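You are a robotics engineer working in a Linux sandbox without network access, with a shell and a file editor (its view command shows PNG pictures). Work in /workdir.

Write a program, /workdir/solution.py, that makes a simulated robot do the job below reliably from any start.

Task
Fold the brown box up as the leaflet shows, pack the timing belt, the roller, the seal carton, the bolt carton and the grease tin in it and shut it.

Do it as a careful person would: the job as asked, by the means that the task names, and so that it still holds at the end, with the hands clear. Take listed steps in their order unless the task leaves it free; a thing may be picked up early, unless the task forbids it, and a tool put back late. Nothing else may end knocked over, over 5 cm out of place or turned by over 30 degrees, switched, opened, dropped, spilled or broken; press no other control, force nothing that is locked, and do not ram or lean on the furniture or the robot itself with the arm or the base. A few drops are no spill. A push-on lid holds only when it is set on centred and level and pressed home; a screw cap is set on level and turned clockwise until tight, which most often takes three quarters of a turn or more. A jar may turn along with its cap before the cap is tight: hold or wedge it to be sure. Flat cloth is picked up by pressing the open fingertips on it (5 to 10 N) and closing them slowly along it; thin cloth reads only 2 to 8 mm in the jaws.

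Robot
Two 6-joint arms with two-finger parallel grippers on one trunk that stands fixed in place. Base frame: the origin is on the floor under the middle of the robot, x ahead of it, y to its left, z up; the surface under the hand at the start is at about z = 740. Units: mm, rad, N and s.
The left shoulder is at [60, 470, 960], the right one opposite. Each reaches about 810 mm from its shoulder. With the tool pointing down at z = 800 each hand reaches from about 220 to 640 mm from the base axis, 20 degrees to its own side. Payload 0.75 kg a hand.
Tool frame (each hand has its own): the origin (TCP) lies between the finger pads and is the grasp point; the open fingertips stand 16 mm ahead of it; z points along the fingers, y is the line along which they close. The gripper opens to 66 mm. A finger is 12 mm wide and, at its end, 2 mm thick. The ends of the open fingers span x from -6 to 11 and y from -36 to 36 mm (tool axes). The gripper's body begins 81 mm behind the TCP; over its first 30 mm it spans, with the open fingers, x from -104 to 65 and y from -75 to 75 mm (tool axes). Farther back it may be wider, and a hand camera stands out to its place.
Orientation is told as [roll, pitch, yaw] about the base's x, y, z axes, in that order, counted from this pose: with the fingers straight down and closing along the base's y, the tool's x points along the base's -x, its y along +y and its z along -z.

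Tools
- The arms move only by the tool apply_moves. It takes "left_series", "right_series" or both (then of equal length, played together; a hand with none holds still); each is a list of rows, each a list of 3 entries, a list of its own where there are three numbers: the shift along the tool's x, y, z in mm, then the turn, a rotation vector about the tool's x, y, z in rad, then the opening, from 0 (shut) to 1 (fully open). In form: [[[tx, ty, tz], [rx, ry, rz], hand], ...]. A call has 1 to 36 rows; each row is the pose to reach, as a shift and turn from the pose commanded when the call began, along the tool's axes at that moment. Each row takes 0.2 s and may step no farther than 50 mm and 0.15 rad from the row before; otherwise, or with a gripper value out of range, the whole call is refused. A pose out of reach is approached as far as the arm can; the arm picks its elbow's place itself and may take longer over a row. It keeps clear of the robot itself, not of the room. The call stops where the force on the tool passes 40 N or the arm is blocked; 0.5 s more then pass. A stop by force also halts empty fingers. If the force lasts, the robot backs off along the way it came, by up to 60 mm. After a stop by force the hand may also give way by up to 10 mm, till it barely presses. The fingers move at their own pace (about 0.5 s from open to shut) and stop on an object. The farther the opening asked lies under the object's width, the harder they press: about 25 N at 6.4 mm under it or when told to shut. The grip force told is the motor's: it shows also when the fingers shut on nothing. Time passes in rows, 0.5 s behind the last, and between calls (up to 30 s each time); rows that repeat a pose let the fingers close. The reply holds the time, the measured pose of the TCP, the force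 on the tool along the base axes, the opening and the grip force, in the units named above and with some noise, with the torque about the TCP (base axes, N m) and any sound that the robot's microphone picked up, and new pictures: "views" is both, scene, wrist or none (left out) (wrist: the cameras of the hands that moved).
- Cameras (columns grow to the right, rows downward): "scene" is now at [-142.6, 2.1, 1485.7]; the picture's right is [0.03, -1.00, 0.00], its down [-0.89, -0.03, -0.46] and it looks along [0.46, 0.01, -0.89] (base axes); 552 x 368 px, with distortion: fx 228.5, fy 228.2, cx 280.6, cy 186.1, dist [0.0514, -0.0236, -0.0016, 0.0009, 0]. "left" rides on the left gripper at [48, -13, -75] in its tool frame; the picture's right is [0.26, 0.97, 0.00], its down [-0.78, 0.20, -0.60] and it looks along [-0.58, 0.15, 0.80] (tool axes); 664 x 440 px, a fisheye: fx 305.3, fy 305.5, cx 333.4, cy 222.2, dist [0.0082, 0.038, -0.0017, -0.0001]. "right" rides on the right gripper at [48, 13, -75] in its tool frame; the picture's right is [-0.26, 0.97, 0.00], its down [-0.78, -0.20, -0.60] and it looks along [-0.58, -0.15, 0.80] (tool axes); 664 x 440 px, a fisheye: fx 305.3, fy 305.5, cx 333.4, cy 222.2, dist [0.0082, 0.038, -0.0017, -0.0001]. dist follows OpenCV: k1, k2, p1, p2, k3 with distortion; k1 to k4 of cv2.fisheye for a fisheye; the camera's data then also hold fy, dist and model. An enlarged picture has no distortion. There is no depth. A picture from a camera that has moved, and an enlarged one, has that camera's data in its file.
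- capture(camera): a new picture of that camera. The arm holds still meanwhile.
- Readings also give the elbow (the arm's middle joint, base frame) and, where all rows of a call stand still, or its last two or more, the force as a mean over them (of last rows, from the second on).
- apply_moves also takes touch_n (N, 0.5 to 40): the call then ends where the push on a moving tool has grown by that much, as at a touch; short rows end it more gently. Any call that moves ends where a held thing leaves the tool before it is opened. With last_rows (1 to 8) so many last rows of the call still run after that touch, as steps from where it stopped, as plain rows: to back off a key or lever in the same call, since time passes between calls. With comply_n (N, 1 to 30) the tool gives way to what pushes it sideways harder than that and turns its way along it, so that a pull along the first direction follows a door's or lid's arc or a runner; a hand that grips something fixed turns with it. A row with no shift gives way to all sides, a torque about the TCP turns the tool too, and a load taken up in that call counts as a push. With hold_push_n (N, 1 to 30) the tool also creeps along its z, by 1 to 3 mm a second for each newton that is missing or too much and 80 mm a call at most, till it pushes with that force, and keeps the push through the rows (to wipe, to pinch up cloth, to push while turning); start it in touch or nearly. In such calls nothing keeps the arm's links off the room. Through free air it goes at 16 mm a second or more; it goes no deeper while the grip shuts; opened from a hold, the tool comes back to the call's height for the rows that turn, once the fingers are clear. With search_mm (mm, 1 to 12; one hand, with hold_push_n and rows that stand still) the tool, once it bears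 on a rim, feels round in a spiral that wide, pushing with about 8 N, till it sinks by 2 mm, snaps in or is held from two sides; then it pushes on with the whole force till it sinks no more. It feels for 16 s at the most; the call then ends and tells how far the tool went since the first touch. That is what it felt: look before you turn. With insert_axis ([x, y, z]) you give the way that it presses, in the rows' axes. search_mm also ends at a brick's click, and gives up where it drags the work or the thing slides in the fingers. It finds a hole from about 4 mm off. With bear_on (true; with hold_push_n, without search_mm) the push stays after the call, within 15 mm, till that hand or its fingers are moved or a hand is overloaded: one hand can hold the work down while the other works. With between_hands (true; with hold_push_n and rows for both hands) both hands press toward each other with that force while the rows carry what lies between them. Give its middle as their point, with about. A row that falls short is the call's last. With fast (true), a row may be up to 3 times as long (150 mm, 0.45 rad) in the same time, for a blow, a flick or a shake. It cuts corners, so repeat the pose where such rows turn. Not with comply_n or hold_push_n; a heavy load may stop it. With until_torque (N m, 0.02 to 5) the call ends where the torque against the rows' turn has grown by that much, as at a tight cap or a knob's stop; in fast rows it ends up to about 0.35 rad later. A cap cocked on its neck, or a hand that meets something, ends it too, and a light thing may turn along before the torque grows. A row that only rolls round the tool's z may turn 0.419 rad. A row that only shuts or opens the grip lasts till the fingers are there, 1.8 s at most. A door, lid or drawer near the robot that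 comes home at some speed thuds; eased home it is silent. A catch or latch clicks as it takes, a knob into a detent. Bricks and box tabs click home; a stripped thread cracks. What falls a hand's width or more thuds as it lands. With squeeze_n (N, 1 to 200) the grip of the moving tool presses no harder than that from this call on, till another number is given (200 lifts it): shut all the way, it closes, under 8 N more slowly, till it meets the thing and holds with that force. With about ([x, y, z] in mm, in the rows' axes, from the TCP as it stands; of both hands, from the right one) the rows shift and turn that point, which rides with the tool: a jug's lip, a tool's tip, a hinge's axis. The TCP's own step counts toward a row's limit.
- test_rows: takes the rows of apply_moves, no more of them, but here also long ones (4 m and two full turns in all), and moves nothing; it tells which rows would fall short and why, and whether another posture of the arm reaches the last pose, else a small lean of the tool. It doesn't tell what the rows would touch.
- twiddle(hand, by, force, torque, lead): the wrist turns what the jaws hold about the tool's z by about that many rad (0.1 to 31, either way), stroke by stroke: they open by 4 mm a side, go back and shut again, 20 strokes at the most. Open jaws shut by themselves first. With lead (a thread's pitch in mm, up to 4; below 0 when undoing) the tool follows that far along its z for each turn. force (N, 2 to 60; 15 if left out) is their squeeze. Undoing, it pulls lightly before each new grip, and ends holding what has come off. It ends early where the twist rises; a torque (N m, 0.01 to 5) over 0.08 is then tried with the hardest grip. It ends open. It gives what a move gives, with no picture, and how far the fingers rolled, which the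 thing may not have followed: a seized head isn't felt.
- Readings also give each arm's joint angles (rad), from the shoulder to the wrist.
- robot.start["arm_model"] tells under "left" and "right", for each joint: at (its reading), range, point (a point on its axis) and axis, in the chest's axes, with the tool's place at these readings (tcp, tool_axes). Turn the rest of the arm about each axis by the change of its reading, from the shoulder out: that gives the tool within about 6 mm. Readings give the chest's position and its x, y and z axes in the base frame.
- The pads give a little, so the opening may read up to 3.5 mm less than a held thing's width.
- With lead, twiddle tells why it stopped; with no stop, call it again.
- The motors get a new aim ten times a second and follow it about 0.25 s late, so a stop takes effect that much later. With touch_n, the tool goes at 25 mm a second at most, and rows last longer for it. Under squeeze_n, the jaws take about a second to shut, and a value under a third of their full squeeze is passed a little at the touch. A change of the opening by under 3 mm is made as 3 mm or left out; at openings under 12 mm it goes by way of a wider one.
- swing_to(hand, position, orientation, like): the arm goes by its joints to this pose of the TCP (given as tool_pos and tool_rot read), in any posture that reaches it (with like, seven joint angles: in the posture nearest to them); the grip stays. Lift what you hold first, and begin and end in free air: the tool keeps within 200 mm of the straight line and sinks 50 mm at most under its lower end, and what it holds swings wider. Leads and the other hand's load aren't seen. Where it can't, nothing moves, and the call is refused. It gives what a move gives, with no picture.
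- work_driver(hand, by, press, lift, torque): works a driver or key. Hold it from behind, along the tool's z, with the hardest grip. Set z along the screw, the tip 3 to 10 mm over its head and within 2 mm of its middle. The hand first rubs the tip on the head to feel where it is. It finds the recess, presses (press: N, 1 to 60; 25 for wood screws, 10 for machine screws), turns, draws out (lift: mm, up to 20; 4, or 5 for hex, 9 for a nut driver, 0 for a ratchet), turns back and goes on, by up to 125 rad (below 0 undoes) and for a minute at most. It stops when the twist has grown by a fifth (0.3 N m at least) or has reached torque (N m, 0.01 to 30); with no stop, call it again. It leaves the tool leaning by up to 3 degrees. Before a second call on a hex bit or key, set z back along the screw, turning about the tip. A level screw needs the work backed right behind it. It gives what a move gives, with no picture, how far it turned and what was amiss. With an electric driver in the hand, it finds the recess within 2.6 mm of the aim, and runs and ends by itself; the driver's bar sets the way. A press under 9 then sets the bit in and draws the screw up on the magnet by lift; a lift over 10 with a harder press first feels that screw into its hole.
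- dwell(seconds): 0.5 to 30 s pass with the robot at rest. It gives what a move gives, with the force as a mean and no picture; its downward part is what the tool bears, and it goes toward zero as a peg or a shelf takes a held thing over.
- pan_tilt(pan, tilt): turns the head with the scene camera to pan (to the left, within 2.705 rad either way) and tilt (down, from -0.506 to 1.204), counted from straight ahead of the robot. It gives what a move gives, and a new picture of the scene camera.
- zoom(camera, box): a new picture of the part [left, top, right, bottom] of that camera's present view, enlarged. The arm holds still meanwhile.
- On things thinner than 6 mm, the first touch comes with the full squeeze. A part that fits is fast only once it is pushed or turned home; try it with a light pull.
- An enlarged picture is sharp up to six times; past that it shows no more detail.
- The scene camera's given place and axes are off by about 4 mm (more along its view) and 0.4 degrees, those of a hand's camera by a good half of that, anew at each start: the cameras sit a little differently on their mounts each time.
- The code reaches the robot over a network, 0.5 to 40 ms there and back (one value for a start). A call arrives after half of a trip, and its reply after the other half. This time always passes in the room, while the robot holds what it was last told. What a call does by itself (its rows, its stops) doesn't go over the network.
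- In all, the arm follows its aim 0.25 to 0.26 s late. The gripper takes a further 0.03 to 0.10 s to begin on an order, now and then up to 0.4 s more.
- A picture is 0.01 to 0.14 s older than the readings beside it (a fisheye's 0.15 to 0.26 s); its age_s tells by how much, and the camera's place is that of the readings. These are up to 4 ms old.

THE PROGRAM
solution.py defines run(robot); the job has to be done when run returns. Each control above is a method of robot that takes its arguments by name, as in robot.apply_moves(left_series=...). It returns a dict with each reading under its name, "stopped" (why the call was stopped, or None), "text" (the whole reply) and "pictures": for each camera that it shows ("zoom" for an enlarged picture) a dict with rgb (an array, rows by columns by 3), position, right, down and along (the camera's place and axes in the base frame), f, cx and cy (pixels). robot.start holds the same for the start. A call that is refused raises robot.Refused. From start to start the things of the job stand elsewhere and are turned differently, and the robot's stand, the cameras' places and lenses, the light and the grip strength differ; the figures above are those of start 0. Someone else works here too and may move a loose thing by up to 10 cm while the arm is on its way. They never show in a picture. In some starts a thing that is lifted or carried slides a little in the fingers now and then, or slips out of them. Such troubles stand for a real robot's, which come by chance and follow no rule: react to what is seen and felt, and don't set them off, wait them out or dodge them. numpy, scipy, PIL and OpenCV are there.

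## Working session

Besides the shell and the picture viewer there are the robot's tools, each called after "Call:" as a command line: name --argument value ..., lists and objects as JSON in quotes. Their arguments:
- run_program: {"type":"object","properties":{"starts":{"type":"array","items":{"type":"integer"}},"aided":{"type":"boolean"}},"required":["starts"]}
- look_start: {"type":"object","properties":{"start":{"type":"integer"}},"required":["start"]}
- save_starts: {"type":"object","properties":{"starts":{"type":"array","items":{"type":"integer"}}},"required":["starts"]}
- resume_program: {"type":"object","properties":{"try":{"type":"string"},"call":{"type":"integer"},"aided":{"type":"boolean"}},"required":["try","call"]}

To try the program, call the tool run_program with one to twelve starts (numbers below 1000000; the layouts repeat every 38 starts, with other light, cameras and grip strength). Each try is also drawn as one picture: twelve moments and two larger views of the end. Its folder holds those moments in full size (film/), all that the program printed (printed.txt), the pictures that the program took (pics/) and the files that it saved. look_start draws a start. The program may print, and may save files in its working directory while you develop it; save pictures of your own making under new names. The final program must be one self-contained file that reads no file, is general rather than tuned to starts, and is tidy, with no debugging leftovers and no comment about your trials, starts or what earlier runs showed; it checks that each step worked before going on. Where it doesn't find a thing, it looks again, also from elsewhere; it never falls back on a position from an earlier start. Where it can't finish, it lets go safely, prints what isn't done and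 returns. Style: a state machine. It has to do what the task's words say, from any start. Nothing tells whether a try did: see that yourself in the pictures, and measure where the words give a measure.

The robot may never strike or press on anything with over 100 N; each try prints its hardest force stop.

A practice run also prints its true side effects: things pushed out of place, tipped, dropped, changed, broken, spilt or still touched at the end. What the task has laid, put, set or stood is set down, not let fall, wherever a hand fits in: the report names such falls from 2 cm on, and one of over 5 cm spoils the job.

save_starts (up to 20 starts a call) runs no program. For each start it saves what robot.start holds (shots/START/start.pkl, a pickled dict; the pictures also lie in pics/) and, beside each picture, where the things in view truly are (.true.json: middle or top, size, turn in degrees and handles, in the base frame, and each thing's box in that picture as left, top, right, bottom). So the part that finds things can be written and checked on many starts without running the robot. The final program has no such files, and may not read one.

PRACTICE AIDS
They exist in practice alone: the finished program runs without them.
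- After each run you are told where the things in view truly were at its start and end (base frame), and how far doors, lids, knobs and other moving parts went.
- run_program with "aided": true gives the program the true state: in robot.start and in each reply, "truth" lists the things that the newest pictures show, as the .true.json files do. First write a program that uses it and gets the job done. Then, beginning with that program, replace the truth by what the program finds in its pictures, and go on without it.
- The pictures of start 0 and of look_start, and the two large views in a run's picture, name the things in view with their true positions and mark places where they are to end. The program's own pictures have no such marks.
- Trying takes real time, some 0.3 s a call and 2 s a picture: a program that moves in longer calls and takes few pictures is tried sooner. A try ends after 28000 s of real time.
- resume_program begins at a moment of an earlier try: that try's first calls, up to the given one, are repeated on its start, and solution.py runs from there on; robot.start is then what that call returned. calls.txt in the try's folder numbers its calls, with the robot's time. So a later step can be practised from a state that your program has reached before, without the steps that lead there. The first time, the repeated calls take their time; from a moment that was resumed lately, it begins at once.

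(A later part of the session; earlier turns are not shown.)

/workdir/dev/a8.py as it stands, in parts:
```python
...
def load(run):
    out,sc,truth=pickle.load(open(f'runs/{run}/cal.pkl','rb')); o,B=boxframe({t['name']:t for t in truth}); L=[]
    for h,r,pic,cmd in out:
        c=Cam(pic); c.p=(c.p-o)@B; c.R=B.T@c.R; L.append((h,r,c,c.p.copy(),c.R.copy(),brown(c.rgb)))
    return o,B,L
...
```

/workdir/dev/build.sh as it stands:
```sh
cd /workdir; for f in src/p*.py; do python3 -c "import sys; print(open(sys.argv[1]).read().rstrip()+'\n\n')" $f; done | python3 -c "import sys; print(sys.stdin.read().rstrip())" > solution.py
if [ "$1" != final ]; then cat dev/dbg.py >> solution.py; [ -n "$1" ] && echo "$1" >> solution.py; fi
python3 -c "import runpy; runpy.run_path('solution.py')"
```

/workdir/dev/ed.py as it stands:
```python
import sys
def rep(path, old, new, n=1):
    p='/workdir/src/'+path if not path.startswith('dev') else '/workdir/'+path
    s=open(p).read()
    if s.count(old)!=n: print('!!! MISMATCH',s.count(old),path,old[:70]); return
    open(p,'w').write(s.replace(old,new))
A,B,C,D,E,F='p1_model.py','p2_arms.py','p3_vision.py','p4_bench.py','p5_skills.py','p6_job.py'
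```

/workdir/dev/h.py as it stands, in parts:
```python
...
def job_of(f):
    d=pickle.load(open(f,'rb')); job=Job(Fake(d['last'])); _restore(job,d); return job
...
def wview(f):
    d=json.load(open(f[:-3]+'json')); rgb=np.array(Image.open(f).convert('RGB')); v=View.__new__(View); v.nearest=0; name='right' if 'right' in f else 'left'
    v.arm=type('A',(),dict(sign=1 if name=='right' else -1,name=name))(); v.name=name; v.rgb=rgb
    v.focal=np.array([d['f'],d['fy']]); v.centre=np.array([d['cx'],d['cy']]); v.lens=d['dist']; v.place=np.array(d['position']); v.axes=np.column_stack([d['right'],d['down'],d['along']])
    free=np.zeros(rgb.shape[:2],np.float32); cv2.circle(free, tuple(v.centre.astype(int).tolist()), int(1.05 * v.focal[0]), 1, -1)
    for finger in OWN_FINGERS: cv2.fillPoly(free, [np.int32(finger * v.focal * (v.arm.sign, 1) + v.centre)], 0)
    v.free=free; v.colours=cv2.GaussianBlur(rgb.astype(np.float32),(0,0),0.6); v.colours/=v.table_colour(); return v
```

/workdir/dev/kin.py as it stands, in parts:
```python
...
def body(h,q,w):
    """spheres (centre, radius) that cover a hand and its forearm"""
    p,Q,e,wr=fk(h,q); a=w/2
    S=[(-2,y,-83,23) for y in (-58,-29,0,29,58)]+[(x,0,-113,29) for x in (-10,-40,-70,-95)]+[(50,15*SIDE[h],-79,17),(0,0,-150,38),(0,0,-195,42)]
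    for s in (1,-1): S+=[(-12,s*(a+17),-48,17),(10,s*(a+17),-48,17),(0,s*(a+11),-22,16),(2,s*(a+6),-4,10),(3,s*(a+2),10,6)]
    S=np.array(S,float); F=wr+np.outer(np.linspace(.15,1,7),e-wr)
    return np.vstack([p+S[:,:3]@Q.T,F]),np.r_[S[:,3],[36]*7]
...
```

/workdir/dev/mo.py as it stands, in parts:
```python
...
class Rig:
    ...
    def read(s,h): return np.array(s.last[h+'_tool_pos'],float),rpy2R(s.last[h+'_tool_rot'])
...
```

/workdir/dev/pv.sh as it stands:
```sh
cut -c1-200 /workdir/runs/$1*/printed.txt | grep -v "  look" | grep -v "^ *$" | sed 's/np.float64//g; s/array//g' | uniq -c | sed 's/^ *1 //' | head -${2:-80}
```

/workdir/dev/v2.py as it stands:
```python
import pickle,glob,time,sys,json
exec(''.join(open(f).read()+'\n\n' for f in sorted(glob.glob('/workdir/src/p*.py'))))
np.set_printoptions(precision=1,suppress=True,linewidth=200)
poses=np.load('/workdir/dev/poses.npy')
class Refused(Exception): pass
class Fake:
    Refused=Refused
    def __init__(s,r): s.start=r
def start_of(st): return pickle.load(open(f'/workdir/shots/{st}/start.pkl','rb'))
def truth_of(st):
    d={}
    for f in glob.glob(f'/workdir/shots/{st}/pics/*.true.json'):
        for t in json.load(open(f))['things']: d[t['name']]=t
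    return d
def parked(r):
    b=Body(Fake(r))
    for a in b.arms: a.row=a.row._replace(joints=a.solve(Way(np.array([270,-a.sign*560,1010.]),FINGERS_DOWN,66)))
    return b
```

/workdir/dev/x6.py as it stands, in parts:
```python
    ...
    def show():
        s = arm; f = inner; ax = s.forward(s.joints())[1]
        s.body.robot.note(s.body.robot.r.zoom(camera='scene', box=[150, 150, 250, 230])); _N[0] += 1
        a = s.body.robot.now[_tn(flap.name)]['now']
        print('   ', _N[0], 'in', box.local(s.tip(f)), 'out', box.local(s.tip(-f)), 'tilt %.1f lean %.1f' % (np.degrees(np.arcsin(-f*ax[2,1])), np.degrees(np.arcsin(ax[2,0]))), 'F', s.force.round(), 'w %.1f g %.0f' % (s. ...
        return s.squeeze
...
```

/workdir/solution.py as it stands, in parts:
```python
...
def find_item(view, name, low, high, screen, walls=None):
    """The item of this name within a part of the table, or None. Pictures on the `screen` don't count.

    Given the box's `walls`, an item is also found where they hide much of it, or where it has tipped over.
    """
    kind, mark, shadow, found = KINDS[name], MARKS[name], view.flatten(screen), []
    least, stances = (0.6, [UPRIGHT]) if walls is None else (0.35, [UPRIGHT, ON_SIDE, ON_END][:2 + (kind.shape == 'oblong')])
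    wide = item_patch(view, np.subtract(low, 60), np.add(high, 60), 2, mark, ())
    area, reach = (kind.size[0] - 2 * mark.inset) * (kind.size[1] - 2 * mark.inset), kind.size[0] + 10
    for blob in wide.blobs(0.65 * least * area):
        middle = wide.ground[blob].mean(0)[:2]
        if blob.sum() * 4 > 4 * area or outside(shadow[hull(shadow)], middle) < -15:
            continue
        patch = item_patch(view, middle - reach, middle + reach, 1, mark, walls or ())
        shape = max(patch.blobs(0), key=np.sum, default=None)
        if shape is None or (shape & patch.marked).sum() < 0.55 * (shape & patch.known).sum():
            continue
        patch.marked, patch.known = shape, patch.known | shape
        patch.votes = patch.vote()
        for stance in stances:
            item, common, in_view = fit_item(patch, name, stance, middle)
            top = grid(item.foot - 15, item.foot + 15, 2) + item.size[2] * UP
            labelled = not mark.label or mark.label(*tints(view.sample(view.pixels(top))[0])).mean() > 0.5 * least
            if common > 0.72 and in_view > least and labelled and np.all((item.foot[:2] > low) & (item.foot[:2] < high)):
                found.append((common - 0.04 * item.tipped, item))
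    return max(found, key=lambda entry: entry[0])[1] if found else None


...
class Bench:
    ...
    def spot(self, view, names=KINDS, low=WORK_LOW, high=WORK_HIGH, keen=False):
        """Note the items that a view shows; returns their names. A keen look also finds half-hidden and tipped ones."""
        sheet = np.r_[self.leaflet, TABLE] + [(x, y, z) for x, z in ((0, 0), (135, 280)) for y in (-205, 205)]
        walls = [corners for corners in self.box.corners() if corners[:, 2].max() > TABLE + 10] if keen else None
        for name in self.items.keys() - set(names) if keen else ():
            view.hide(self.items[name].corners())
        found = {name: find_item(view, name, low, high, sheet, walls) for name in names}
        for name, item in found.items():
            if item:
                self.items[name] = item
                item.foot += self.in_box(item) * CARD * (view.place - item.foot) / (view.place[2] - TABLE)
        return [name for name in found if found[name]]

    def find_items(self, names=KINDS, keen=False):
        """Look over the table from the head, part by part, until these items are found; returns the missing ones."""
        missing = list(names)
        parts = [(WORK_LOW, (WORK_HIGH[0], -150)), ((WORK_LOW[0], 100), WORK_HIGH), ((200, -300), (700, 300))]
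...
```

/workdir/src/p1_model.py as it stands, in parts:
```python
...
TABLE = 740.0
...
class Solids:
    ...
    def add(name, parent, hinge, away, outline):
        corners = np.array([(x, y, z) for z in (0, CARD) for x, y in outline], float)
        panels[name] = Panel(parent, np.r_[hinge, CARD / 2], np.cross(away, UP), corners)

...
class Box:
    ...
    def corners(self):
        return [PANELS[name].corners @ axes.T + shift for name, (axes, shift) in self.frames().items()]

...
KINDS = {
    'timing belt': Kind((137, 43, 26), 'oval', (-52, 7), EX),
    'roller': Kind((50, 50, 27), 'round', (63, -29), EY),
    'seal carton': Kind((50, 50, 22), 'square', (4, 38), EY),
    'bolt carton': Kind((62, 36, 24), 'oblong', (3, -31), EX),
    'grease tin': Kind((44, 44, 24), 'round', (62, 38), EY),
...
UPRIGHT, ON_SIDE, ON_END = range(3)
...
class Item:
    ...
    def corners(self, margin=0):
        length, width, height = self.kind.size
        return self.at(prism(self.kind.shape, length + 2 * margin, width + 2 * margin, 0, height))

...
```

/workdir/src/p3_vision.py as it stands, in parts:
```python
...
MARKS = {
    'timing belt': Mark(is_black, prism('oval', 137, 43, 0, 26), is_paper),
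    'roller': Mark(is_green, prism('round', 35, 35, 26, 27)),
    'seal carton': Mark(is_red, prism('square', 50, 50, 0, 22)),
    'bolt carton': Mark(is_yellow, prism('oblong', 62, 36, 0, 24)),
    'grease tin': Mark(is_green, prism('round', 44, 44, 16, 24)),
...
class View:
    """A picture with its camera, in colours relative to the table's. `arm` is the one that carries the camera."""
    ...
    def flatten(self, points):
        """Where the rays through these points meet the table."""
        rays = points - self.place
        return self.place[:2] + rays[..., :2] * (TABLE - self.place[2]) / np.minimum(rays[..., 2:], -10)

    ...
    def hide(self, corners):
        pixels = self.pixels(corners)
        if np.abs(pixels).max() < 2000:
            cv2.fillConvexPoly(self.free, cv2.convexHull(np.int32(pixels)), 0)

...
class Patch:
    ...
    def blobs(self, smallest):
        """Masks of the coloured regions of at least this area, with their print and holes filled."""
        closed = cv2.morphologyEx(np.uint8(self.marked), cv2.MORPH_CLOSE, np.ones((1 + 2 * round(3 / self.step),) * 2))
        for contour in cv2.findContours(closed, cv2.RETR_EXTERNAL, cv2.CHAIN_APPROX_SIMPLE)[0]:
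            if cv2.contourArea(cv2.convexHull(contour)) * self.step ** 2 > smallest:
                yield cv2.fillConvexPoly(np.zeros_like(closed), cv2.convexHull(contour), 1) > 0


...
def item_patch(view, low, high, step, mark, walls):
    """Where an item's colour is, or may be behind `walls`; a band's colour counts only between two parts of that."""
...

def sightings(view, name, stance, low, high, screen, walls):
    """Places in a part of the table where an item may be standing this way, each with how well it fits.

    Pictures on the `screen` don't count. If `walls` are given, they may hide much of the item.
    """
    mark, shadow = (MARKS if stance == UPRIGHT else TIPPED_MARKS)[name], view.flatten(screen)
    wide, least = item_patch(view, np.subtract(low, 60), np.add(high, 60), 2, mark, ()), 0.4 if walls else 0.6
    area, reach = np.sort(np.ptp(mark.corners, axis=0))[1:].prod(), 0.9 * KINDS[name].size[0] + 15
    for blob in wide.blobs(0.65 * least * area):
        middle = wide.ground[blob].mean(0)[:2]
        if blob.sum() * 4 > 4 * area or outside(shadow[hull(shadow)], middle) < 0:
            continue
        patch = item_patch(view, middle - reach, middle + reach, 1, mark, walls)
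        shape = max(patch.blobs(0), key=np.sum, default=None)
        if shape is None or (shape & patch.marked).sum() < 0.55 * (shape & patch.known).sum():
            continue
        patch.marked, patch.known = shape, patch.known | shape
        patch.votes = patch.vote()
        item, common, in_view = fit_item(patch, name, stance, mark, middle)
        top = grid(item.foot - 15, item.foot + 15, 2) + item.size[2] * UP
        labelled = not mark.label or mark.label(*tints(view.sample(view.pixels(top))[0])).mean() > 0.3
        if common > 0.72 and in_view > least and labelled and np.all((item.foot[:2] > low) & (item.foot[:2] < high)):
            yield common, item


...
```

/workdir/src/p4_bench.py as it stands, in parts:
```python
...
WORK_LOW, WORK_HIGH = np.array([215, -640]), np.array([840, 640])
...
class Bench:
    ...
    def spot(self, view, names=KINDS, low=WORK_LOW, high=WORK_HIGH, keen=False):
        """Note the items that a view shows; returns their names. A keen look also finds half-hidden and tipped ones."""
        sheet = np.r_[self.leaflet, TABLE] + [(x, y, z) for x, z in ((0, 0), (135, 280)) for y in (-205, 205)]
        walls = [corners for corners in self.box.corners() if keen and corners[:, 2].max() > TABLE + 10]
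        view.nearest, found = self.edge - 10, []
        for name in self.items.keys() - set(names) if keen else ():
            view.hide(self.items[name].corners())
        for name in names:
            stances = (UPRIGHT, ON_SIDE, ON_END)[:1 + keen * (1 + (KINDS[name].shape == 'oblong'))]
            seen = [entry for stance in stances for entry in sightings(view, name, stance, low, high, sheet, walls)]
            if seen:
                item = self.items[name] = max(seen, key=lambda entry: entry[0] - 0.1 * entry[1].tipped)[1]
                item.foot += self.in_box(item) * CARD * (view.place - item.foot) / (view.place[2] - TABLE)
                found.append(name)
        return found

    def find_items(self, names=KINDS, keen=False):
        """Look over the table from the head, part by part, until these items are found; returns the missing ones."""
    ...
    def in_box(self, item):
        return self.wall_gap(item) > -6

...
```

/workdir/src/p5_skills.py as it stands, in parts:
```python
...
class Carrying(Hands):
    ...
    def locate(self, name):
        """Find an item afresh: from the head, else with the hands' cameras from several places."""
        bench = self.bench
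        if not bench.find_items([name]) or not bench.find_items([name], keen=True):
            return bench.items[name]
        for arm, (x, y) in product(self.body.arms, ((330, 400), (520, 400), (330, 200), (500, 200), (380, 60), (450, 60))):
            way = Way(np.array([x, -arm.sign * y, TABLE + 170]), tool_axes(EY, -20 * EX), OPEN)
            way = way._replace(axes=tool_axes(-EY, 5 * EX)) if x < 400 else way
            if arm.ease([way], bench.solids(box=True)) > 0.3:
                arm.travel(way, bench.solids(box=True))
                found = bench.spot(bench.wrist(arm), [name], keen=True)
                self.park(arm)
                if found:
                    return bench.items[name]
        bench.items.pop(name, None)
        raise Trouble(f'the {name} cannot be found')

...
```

```bash
cd /workdir; python3 - <<'EOF'
exec(open('/workdir/dev/ed.py').read())
rep(E, "if not bench.find_items([name]) or not bench.find_items([name], keen=True):", "if not bench.find_items([name], keen=True):")
EOF
cat > dev/reg2.py <<'EOF'
# strict against keen item finding on the pictures of the packing states
exec(open('/workdir/dev/h.py').read())
from multiprocessing import Pool
import re, copy
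def one(run):
    txt = open(run + '/printed.txt').read().split('\n')
    sts = sorted(glob.glob(f'{run}/st_*.pkl'), key=lambda f: float(f.split('st_')[1].split('_')[0]))
    jobs = [job_of(f) for f in sts[2:]]; out = []
    heads = [(re.match(r'== (.*) @call (\d+)', l).groups()) for l in txt if l.startswith('== ')][2:]
    fs = sorted(glob.glob(f'{run}/pics/*.png'), key=lambda f: int(f.split('/')[-1].split('_')[0]))
    calls = [l.split() for l in open(run + '/calls.txt')]
    for k, ((state, n), job) in enumerate(zip(heads, jobs)):
        if not state.startswith('pack the'): continue
        name = state[9:]; t0 = float(sts[2 + k].split('st_')[1].split('_')[0]); t1 = float(sts[3 + k].split('st_')[1].split('_')[0]) if 3 + k < len(sts) else 1e9
        for f in fs:
            d = json.load(open(f[:-3] + 'json'))
            if not t0 <= d.get('clock', d.get('time', -1)) <= t1: continue
            res = []
            for keen in (False, True):
                if 'zoom' in f:
                    d['rgb'] = np.array(Image.open(f).convert('RGB')); v = View(d, job.bench.errors['scene'], job.body.arms); lo, hi = WORK_LOW, WORK_HIGH
                else:
                    v = wview(f); c = v.flatten(v.place + v.axes @ (0, -0.5, 1) * 100); lo, hi = c - 150, c + 150
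                b = copy.copy(job.bench); b.items = dict(b.items)
                res.append(b.items[name] if b.spot(v, [name], lo, hi, keen=keen) else None)
            out.append((f[14:], name, *[r and (r.foot[:2], r.stance) for r in res]))
    return out
if __name__ == '__main__':
    res = sum(Pool(8).map(one, sorted(glob.glob('/workdir/runs/' + sys.argv[1]))), [])
    both = [r for r in res if r[2] and r[3]]
    print(len(res), len(both), 'both; shift', np.percentile([np.linalg.norm(r[2][0] - r[3][0]) for r in both], (50, 90, 99, 100)))
    for r in res:
        if bool(r[2]) != bool(r[3]) or r[2] and (r[3][1] or np.linalg.norm(r[2][0] - r[3][0]) > 3): print(*r)
EOF
cat runs/125_start47/pics/$(ls runs/125_start47/pics | grep zoom.json | head -1) | head -c 600; head -5 runs/125_start47/calls.txt; ls runs/125_start47/pics | sort -n | head -8
```

```text
{"position": [-133.6, -0.0, 1495.3], "right": [-0.0005, -1.0, 0.0], "down": [-0.8131, 0.0004, -0.5822], "along": [0.5822, -0.0003, -0.8131], "f": 459.9, "cx": 276.5, "cy": 195.9, "age_s": 0.034}1 0.7 s apply_moves
2 5.1 s apply_moves
3 9.8 s apply_moves
4 11.0 s pan_tilt
5 11.1 s zoom
000_left.json
000_left.png
000_right.json
000_right.png
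000_scene.json
000_scene.png
005_scene.json
005_scene.png
```

```bash
cd /workdir; python3 - <<'EOF'
s=open('dev/reg2.py').read()
s=s.replace("    calls = [l.split() for l in open(run + '/calls.txt')]\n", """    calls = [l.split() for l in open(run + '/calls.txt')]; when = {}; w = 0
    for f in fs[3:]:
        n = int(f.split('/')[-1].split('_')[0]) - 1 - w; w += 'zoom' not in f and 'scene' not in f
        when[f] = float(calls[min(n, len(calls)) - 1][1])
        if ('zoom' in f) != (calls[min(n, len(calls)) - 1][3] == 'zoom'): when[f] = -5
    print(run, sum(t < 0 for t in when.values()), end=' ')
""").replace("d.get('clock', d.get('time', -1))", "when.get(f, -1)")
open('dev/reg2.py','w').write(s)
EOF
time python3 dev/reg2.py '125_*' 2>&1 | tail -40 | cut -c1-200
```

```text
/workdir/runs/125_start46 89 /workdir/runs/125_start39 93 /workdir/runs/125_start61 91 /workdir/runs/125_start55 91 /workdir/runs/125_start38 96 /workdir/runs/125_start60 88 /workdir/runs/125_start41 
125_start38/pics/828_left.png roller (array([393.6, 462.8]), 0) None
125_start40/pics/790_zoom.png timing belt (array([328.3,  -8.6]), 0) (array([324.3,  -9.1]), 0)
125_start40/pics/791_zoom.png timing belt (array([328.2,  -8.9]), 0) (array([325.2,  -9.4]), 0)
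125_start40/pics/793_zoom.png timing belt (array([328.3,  -8.6]), 0) (array([324.3,  -9.1]), 0)
125_start40/pics/816_zoom.png roller (array([628.9, 342.9]), 0) None
125_start40/pics/868_zoom.png bolt carton None (array([312.3, 417.8]), 1)
125_start41/pics/836_zoom.png timing belt (array([324.6, -10.1]), 0) (array([321.6,  -9.1]), 0)
125_start56/pics/893_zoom.png seal carton (array([380.3,  21.6]), 0) (array([376.4,  21.4]), 0)
125_start63/pics/807_zoom.png timing belt (array([322.4, -11.2]), 0) (array([317.9, -10.2]), 0)
real	0m20.553s
user	0m28.119s
sys	0m4.812s
```

```bash
cd /workdir; for s in 40 41 63 47 56; do grep -A8 "== pack the timing" runs/125_start$s/printed.txt | grep "743\. \] \[\|look" | tail -2 | cut -c1-110; done;  grep -A12 "== pack the seal" runs/125_start56/printed.txt | grep "743\. \] \[\|look" | tail -2 | cut -c1-110
```

```text
  spot s timing belt [327.5  -9.4 743. ] [-4.5 -0.4 -1. ]
  look65[733] s q=0.99 at [381.9 -18.6   0.8] err [-2.9 -0.8 -0.4]
  spot s timing belt [324.7 -10.3 743. ] [-0.3  1.7 -0.7]
  look69[776] s q=0.99 at [378.8 -19.4   0.3] err [2.2 2.8 0.4]
  spot s timing belt [321.1 -11.5 743. ] [ 6.1 -8.5 -2. ]
  look65[747] s q=0.99 at [377.3 -20.    0.3] err [ 8.5 -9.4 -1. ]
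  spot s timing belt [321.6 -15.4 743. ] [-8.4 -0.4 -0.6]
  look69[790] s q=0.99 at [375.2 -19.4   0.2] err [-6.6 -0.4  0.2]
  spot s timing belt [322.8  -3.3 743. ] [-2.2  5.7 -0.1]
  look69[785] s q=0.99 at [377.3 -17.5   0.3] err [-0.9  6.9  1.1]
  spot s seal carton [378.1  22.3 743. ] [-1.9  7.3  3.3]
  look73[830] s q=0.99 at [377.3 -17.5   0.3] err [-0.9  6.9  1.1]
```

```bash
cd /workdir; python3 - <<'EOF'
exec(open('/workdir/dev/ed.py').read())
s=open('/workdir/src/'+D).read()
a=s.index("        walls = [corners for"); b=s.index("                item.foot += self.in_box(item)")
s=s[:a]+'''        walls = [corners for corners in self.box.corners() if corners[:, 2].max() > TABLE + 10]
        guesses, found = [(UPRIGHT, [], 0.6, 0)], []     # stance, what may hide it, least share in view, handicap
        view.nearest = self.edge - 10
        if keen:
            guesses += [(UPRIGHT, walls, 0.4, 0.08), (ON_SIDE, walls, 0.7, 0.15), (ON_END, walls, 0.7, 0.16)]
            for name in self.items.keys() - set(names):
                view.hide(self.items[name].corners())
        for name in names:
            seen = [(fit - handicap, item) for *guess, handicap in guesses
                    for fit, item in sightings(view, name, low, high, sheet, *guess)]
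            if seen:
                item = self.items[name] = max(seen, key=lambda entry: entry[0])[1]
'''+s[b:]
open('/workdir/src/'+D,'w').write(s)
rep(C, "def sightings(view, name, stance, low, high, screen, walls):", "def sightings(view, name, low, high, screen, stance, walls, least):")
rep(C, "Pictures on the `screen` don't count. If `walls` are given, they may hide much of the item.", "Pictures on the `screen` don't count. The `walls` may hide the item, but the `least` share of it must show.")
rep(C, "    wide, least = item_patch(view, np.subtract(low, 60), np.add(high, 60), 2, mark, ()), 0.4 if walls else 0.6\n", "    wide = item_patch(view, np.subtract(low, 60), np.add(high, 60), 2, mark, ())\n")
rep(C, "    for blob in wide.blobs(0.65 * least * area):", "    for blob in wide.blobs(0.25 * area):")
rep(C, "    mark, shadow = (MARKS if", "    if stance == ON_END and KINDS[name].shape != 'oblong':\n        return\n    mark, shadow = (MARKS if")
EOF
python3 dev/reg2.py '125_*' 2>&1 | tail -12 | cut -c1-200;  sh dev/build.sh "MAX_FAIL=7;STOP_AT='raise the lid';RUN='126'"
```

```text
/workdir/runs/125_start46 89 /workdir/runs/125_start55 91 /workdir/runs/125_start38 96 /workdir/runs/125_start56 98 /workdir/runs/125_start39 93 /workdir/runs/125_start61 91 /workdir/runs/125_start47 
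125_start38/pics/828_left.png roller (array([393.6, 462.8]), 0) None
125_start40/pics/790_zoom.png timing belt (array([328.3,  -8.6]), 0) (array([324.3,  -9.1]), 0)
125_start40/pics/793_zoom.png timing belt (array([328.3,  -8.6]), 0) (array([324.3,  -9.1]), 0)
125_start40/pics/816_zoom.png roller (array([628.9, 342.9]), 0) None
125_start40/pics/868_zoom.png bolt carton None (array([312.3, 417.8]), 1)
125_start56/pics/893_zoom.png seal carton (array([380.3,  21.6]), 0) (array([376.4,  21.4]), 0)
125_start63/pics/807_zoom.png timing belt (array([322.4, -11.2]), 0) (array([317.9, -10.2]), 0)
```

Call:
resume_program --try "126_start47" --call 843 --aided true

```text
start 47: the program ran to its end; ended at 1822 s after 167 calls; force stops 0; side effects: none; picture: runs/135_start47/film.png
truly, at the start (base frame, mm): brown box middle [424.0, -45.0, 741.0], turned 24.0 degrees; timing belt middle [679.0, -362.0, 753.0], turned 136.0 degrees; brown box inside top [423.0, -43.0, 743.0], turned 24.0 degrees; roller middle [486.0, -381.0, 753.0], turned 6.0 degrees; seal carton middle [325.0, 376.0, 751.0], turned -63.0 degrees; bolt carton middle [467.0, 343.0, 752.0], turned -101.0 degrees; grease tin middle [560.0, 256.0, 752.0], turned -109.0 degrees; brown box left side middle [309.0, -96.0, 741.0], turned to 0.0 degrees (shut 90.0, open 0.0); brown box left front ear middle [357.0, -203.0, 741.0], turned to -0.0 degrees (shut 90.0, open 0.0); brown box left back ear middle [263.0, 9.0, 741.0], turned to 0.0 degrees (shut 90.0, open 0.0); brown box front wall middle [471.0, -151.0, 741.0], turned to -0.0 degrees (shut 90.0, open 0.0); brown box wall top middle [482.0, -176.0, 741.0], turned to -0.0 degrees (shut 90.0, open 0.0); brown box lid middle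 [332.0, 162.0, 741.0], turned to -0.0 degrees (shut 90.0, open 0.0); brown box back wall middle [377.0, 61.0, 741.0], turned to -0.0 degrees (shut 90.0, open 0.0); brown box inner wall middle [493.0, -200.0, 741.0], turned to -0.0 degrees (shut 90.0, open 0.0); brown box lid flap middle [289.0, 259.0, 741.0], turned to 0.0 degrees (shut 90.0, open 0.0)
truly, at the end (base frame, mm): brown box middle [383.0, -19.0, 741.0], turned 0.0 degrees; timing belt middle [330.0, -16.0, 756.0], turned -90.0 degrees; brown box inside top [383.0, -17.0, 743.0], turned 0.0 degrees; roller middle [448.0, -47.0, 756.0], turned 173.0 degrees; seal carton middle [386.0, 18.0, 754.0], turned 0.0 degrees; bolt carton middle [388.0, -52.0, 755.0], turned 89.0 degrees; grease tin middle [443.0, 20.0, 755.0], turned -123.0 degrees; vice jaw middle [283.0, -780.0, 950.0], slid to -0.0 (shut 0.0, open 80.0); vice screw bar middle [208.0, -780.0, 926.0], turned to -0.0 degrees (shut 0.0, open 200.0); brown box lid flap middle [381.0, 307.0, 756.0], turned to 48.7 degrees (shut 90.0, open 0.0); brown box left lid wing middle [285.0, 210.0, 760.0], turned to 91.4 degrees (shut 90.0, open 0.0); brown box lid middle [382.0, 207.0, 742.0], turned to -0.0 degrees (shut 90.0, open 0.0); scrap tray middle [525.0, 710.0, 753.0], turned -90.0 degrees; brown box right lid wing middle [478.0, 211.0, 760.0], turned to 91.1 degrees (shut 90.0, open 0.0)
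truly, parts that move: brown box left side turns from 90 (shut) to 0 (open) degrees: 0 at the start, 0 to 89.8 on the way, 89.8 at the end; brown box left front ear turns from 90 (shut) to 0 (open) degrees: -0 at the start, -0 to 89.6 on the way, 89.6 at the end; brown box left back ear turns from 90 (shut) to 0 (open) degrees: 0 at the start, 0 to 88.6 on the way, 88.6 at the end; brown box front wall turns from 90 (shut) to 0 (open) degrees: -0 at the start, -0 to 89.4 on the way, 89.4 at the end; brown box wall top turns from 90 (shut) to 0 (open) degrees: -0 at the start, -0 to 93 on the way, 93 at the end; brown box lid turns from 90 (shut) to 0 (open) degrees: -0 at the start, -0.1 to -0 on the way, -0 at the end; brown box back wall turns from 90 (shut) to 0 (open) degrees: -0 at the start, -0 to -0 on the way, 0 at the end; brown box inner wall turns from 90 (shut) to 0 (open) degrees: -0 at the start, -0 to 86.2 on the way, 86.2 at the end
```

```bash
cd /workdir; sh dev/pv.sh 135
```

```text
restored /workdir/runs/126_start47/st_1567.2_286.pkl 1567.2
== pack the timing belt @call 844 t=1568
  spot sK timing belt STANCE1/90 [ 319.7 -160.6  740. ] [-6.3 -0.6 -0.2]
      2   plan[846] ('timing belt', 0, None, None, None)
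  tug[851] [ 319.7 -160.6  740. ]
  spot sK timing belt STANCE0/180 [ 320.9 -191.8  740. ] [-8.1  0.2 -0.1]
  plan[854] ('timing belt', 1.0, 'right', (90, 0), ([324. , -13.6, 743. ]))
  spot rK timing belt STANCE0/180 [ 313.3 -191.4  740. ] [-15.7   0.6  -0.5]
  spot sK timing belt STANCE0/180 [324.3 -22.9 743. ] [-6.7 -0.9 -0. ]
  plan[873] ('timing belt', 1.0, 'right', (90, 0), ([324.1, -12.8, 743. ]))
  spot rK timing belt STANCE0/180 [324.  -27.3 743. ] [-7.  -5.3  0.6]
  spot sK timing belt STANCE0/180 [324.  -16.9 743. ] [-6.  -0.9 -0.2]
== pack the roller @call 893 t=1651
      2   spot sK roller MISSING ([454.0, -50.0, 768.0], 90)
  spot sK roller STANCE1/90 [446.7 -48.1 743. ] [-7.3  1.9  8.5]
      2   plan[897] ('roller', 0, None, None, None)
  tug[902] [446.7 -48.1 743. ]
  spot sK roller STANCE0/180 [425.  -50.2 743. ] [-8.  -0.2  8. ]
  plan[905] ('roller', (0.94), 'right', (270, 10), ([439.4, -47.9, 743. ]))
  spot rK roller STANCE0/180 [426.3 -50.1 743. ] [-6.7 -0.1  8. ]
  spot sK roller STANCE0/180 [440.2 -47.  743. ] [-7.8  0.   7. ]
== pack the seal carton @call 925 t=1699
  spot sK seal carton MISSING ([348.0, 351.0, 765.0], 90)
  spot sK seal carton STANCE1/90 [341.1 350.8 740. ] [-6.9 -0.2  3.4]
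      2   plan[928] ('seal carton', 0, None, None, None)
  tug[933] [341.1 350.8 740. ]
  spot sK seal carton STANCE1/90 [340.7 349.9 740. ] [-7.3 -1.1  2. ]
      2   plan[936] ('seal carton', 0, None, None, None)
  tug[941] [340.7 349.9 740. ]
  spot sK seal carton STANCE0/180 [341.4 387.1 740. ] [-7.6  0.1  0.8]
  plan[944] ('seal carton', 0.95, 'left', (90, 10), ([380. ,  18.8, 743. ]))
  spot lK seal carton STANCE0/180 [342.8 388.5 740. ] [-6.2  1.5 -0.6]
  spot sK seal carton STANCE0/180 [377.9  17.5 743. ] [-8.1 -0.5  1.1]
== pack the bolt carton @call 964 t=1755
  spot sK bolt carton MISSING ([406.0, 207.0, 755.0], 180)
  spot sK bolt carton STANCE0/180 [401.7 209.3 740. ] [-4.3  2.3  1.4]
  plan[967] ('bolt carton', 0.85, 'left', (90, 30), ([379.4, -50.3, 743. ]))
  spot lK bolt carton STANCE0/180 [400.2 208.6 740. ] [-5.8  1.6 -0.3]
  spot sK bolt carton STANCE0/180 [381.4 -53.  743. ] [-6.6 -1.   1.4]
== pack the grease tin @call 987 t=1789
  spot sK grease tin MISSING ([425.0, 268.0, 755.0], 0)
  spot sK grease tin [419.9 269.6 740. ] [ -5.1   1.6 -26. ]
  plan[990] ('grease tin', (0.84), 'left', (330, 30), ([438. ,  19.1, 743. ]))
  spot lK grease tin [418.9 268.8 740. ] [ -6.1   0.8 -26. ]
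  spot sK grease tin [436.2  19.6 743. ] [-6.8 -0.4 33. ]
== raise the lid @call 1010 t=1822
Not done: raise the lid, shut the box.
final flap=49 fwg=91 nw=91
```

```bash
cd /workdir && sh dev/build.sh "MAX_FAIL=9" && wc -l solution.py src/*.py && cat dev/build.sh && tail -30 solution.py
```

```text
  2260 solution.py
   301 src/p1_model.py
   305 src/p2_arms.py
   377 src/p3_vision.py
   159 src/p4_bench.py
   693 src/p5_skills.py
   302 src/p6_job.py
  4397 total
cd /workdir; for f in src/p*.py; do python3 -c "import sys; print(open(sys.argv[1]).read().rstrip()+'\n\n')" $f; done | python3 -c "import sys; print(sys.stdin.read().rstrip())" > solution.py
if [ "$1" != final ]; then cat dev/dbg.py >> solution.py; [ -n "$1" ] && echo "$1" >> solution.py; fi
python3 -c "import runpy; runpy.run_path('solution.py')"
    return dict(arms=[dict(offsets=a.offsets, sent=a.sent, row=tuple(a.row)) for a in job.body.arms], todo=list(job.todo), errors=b.errors, bent=set(b.bent), leaflet=b.leaflet, edge=b.edge,
                box=b.box and (b.box.place, b.box.angles), furniture=[tuple(x) for x in b.furniture], items=[(i.name, i.foot, i.turn, i.stance) for i in b.items.values()],
                overview=b.overview and {k: v for k, v in plain(b.overview).items() if k not in ('colours', 'rgb')}, plan=b.floor_plan and plain(b.floor_plan), last={k: v for k, v in job.body.last.items() if k != 'pictures'}, n=_N[0], seen=dict(_SEEN))
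def _restore(job, d):
    b = job.bench
    for a, x in zip(job.body.arms, d['arms']): a.offsets, a.sent, a.row = x['offsets'], x['sent'], Row(*x['row'])
    job.todo = [s for s in job.states if list(job.states).index(s) >= list(job.states).index(globals().get('FROM') or d['todo'][0])]
    b.errors, b.bent, b.leaflet = d['errors'], d['bent'], d['leaflet']; b.box = Box(*d['box'][0], d['box'][1]); b.furniture = [Solid(*x) for x in d['furniture']]
    b.items = {i[0]: Item(*i) for i in d['items']}; b.overview = View.__new__(View); b.overview.nearest = 0; b.overview.__dict__.update(d['overview']); b.floor_plan = Patch.__new__(Patch); b.floor_plan.__dict__.update(d['plan'])
    job.body.last = d['last']; _N[0] = d['n']; _SEEN.update(d['seen']); b.edge = d.get('edge') or (262 if d['leaflet'][0] > 650 else 195)
_attempt0 = Job.attempt
def _attempt(s, state):
    s.right.wait(0.2); L = s.body.last
    print(f'== {state} @call {_N[0]} t={L["clock"]:.0f}')
    _pk.dump(_state(s), open(f"st_{L['clock']:.1f}_{L['right_tool_pos'][0]:.0f}.pkl", 'wb'))
    if state == STOP_AT or sum(s.failures.values()) >= MAX_FAIL: return 'end'
    return _attempt0(s, state)
Job.attempt = _attempt
MAX_FAIL = 4
def run(robot):
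    r = _R(robot); job = Job(r); _JOB.append(job)
    if r.clock > 1:
        fs = sorted(_gl.glob(f'/workdir/runs/{globals().get("RUN", "")}*/st_*.pkl'), key=lambda f: (-abs(float(f.split('st_')[1].split('_')[0]) - r.clock), f)); _restore(job, _pk.load(open(fs[-1], 'rb'))); print('restored', fs[-1], r.clock)
    if globals().get('RESYNC'):
        for a in job.body.arms:
            P = np.array([280., -a.sign * 500, 1036]); job.body.last = r.swing_to(hand=a.name, position=P.tolist(), orientation=[0, 0, 0]); a.sent = P, FINGERS_DOWN
            a.row = a.row._replace(joints=a.joints(), push=ZERO)
    try: (globals().get('EXP') or Job.run)(job)
    finally: print('final', _angs()); print(' ' * 2500)
MAX_FAIL=9
```

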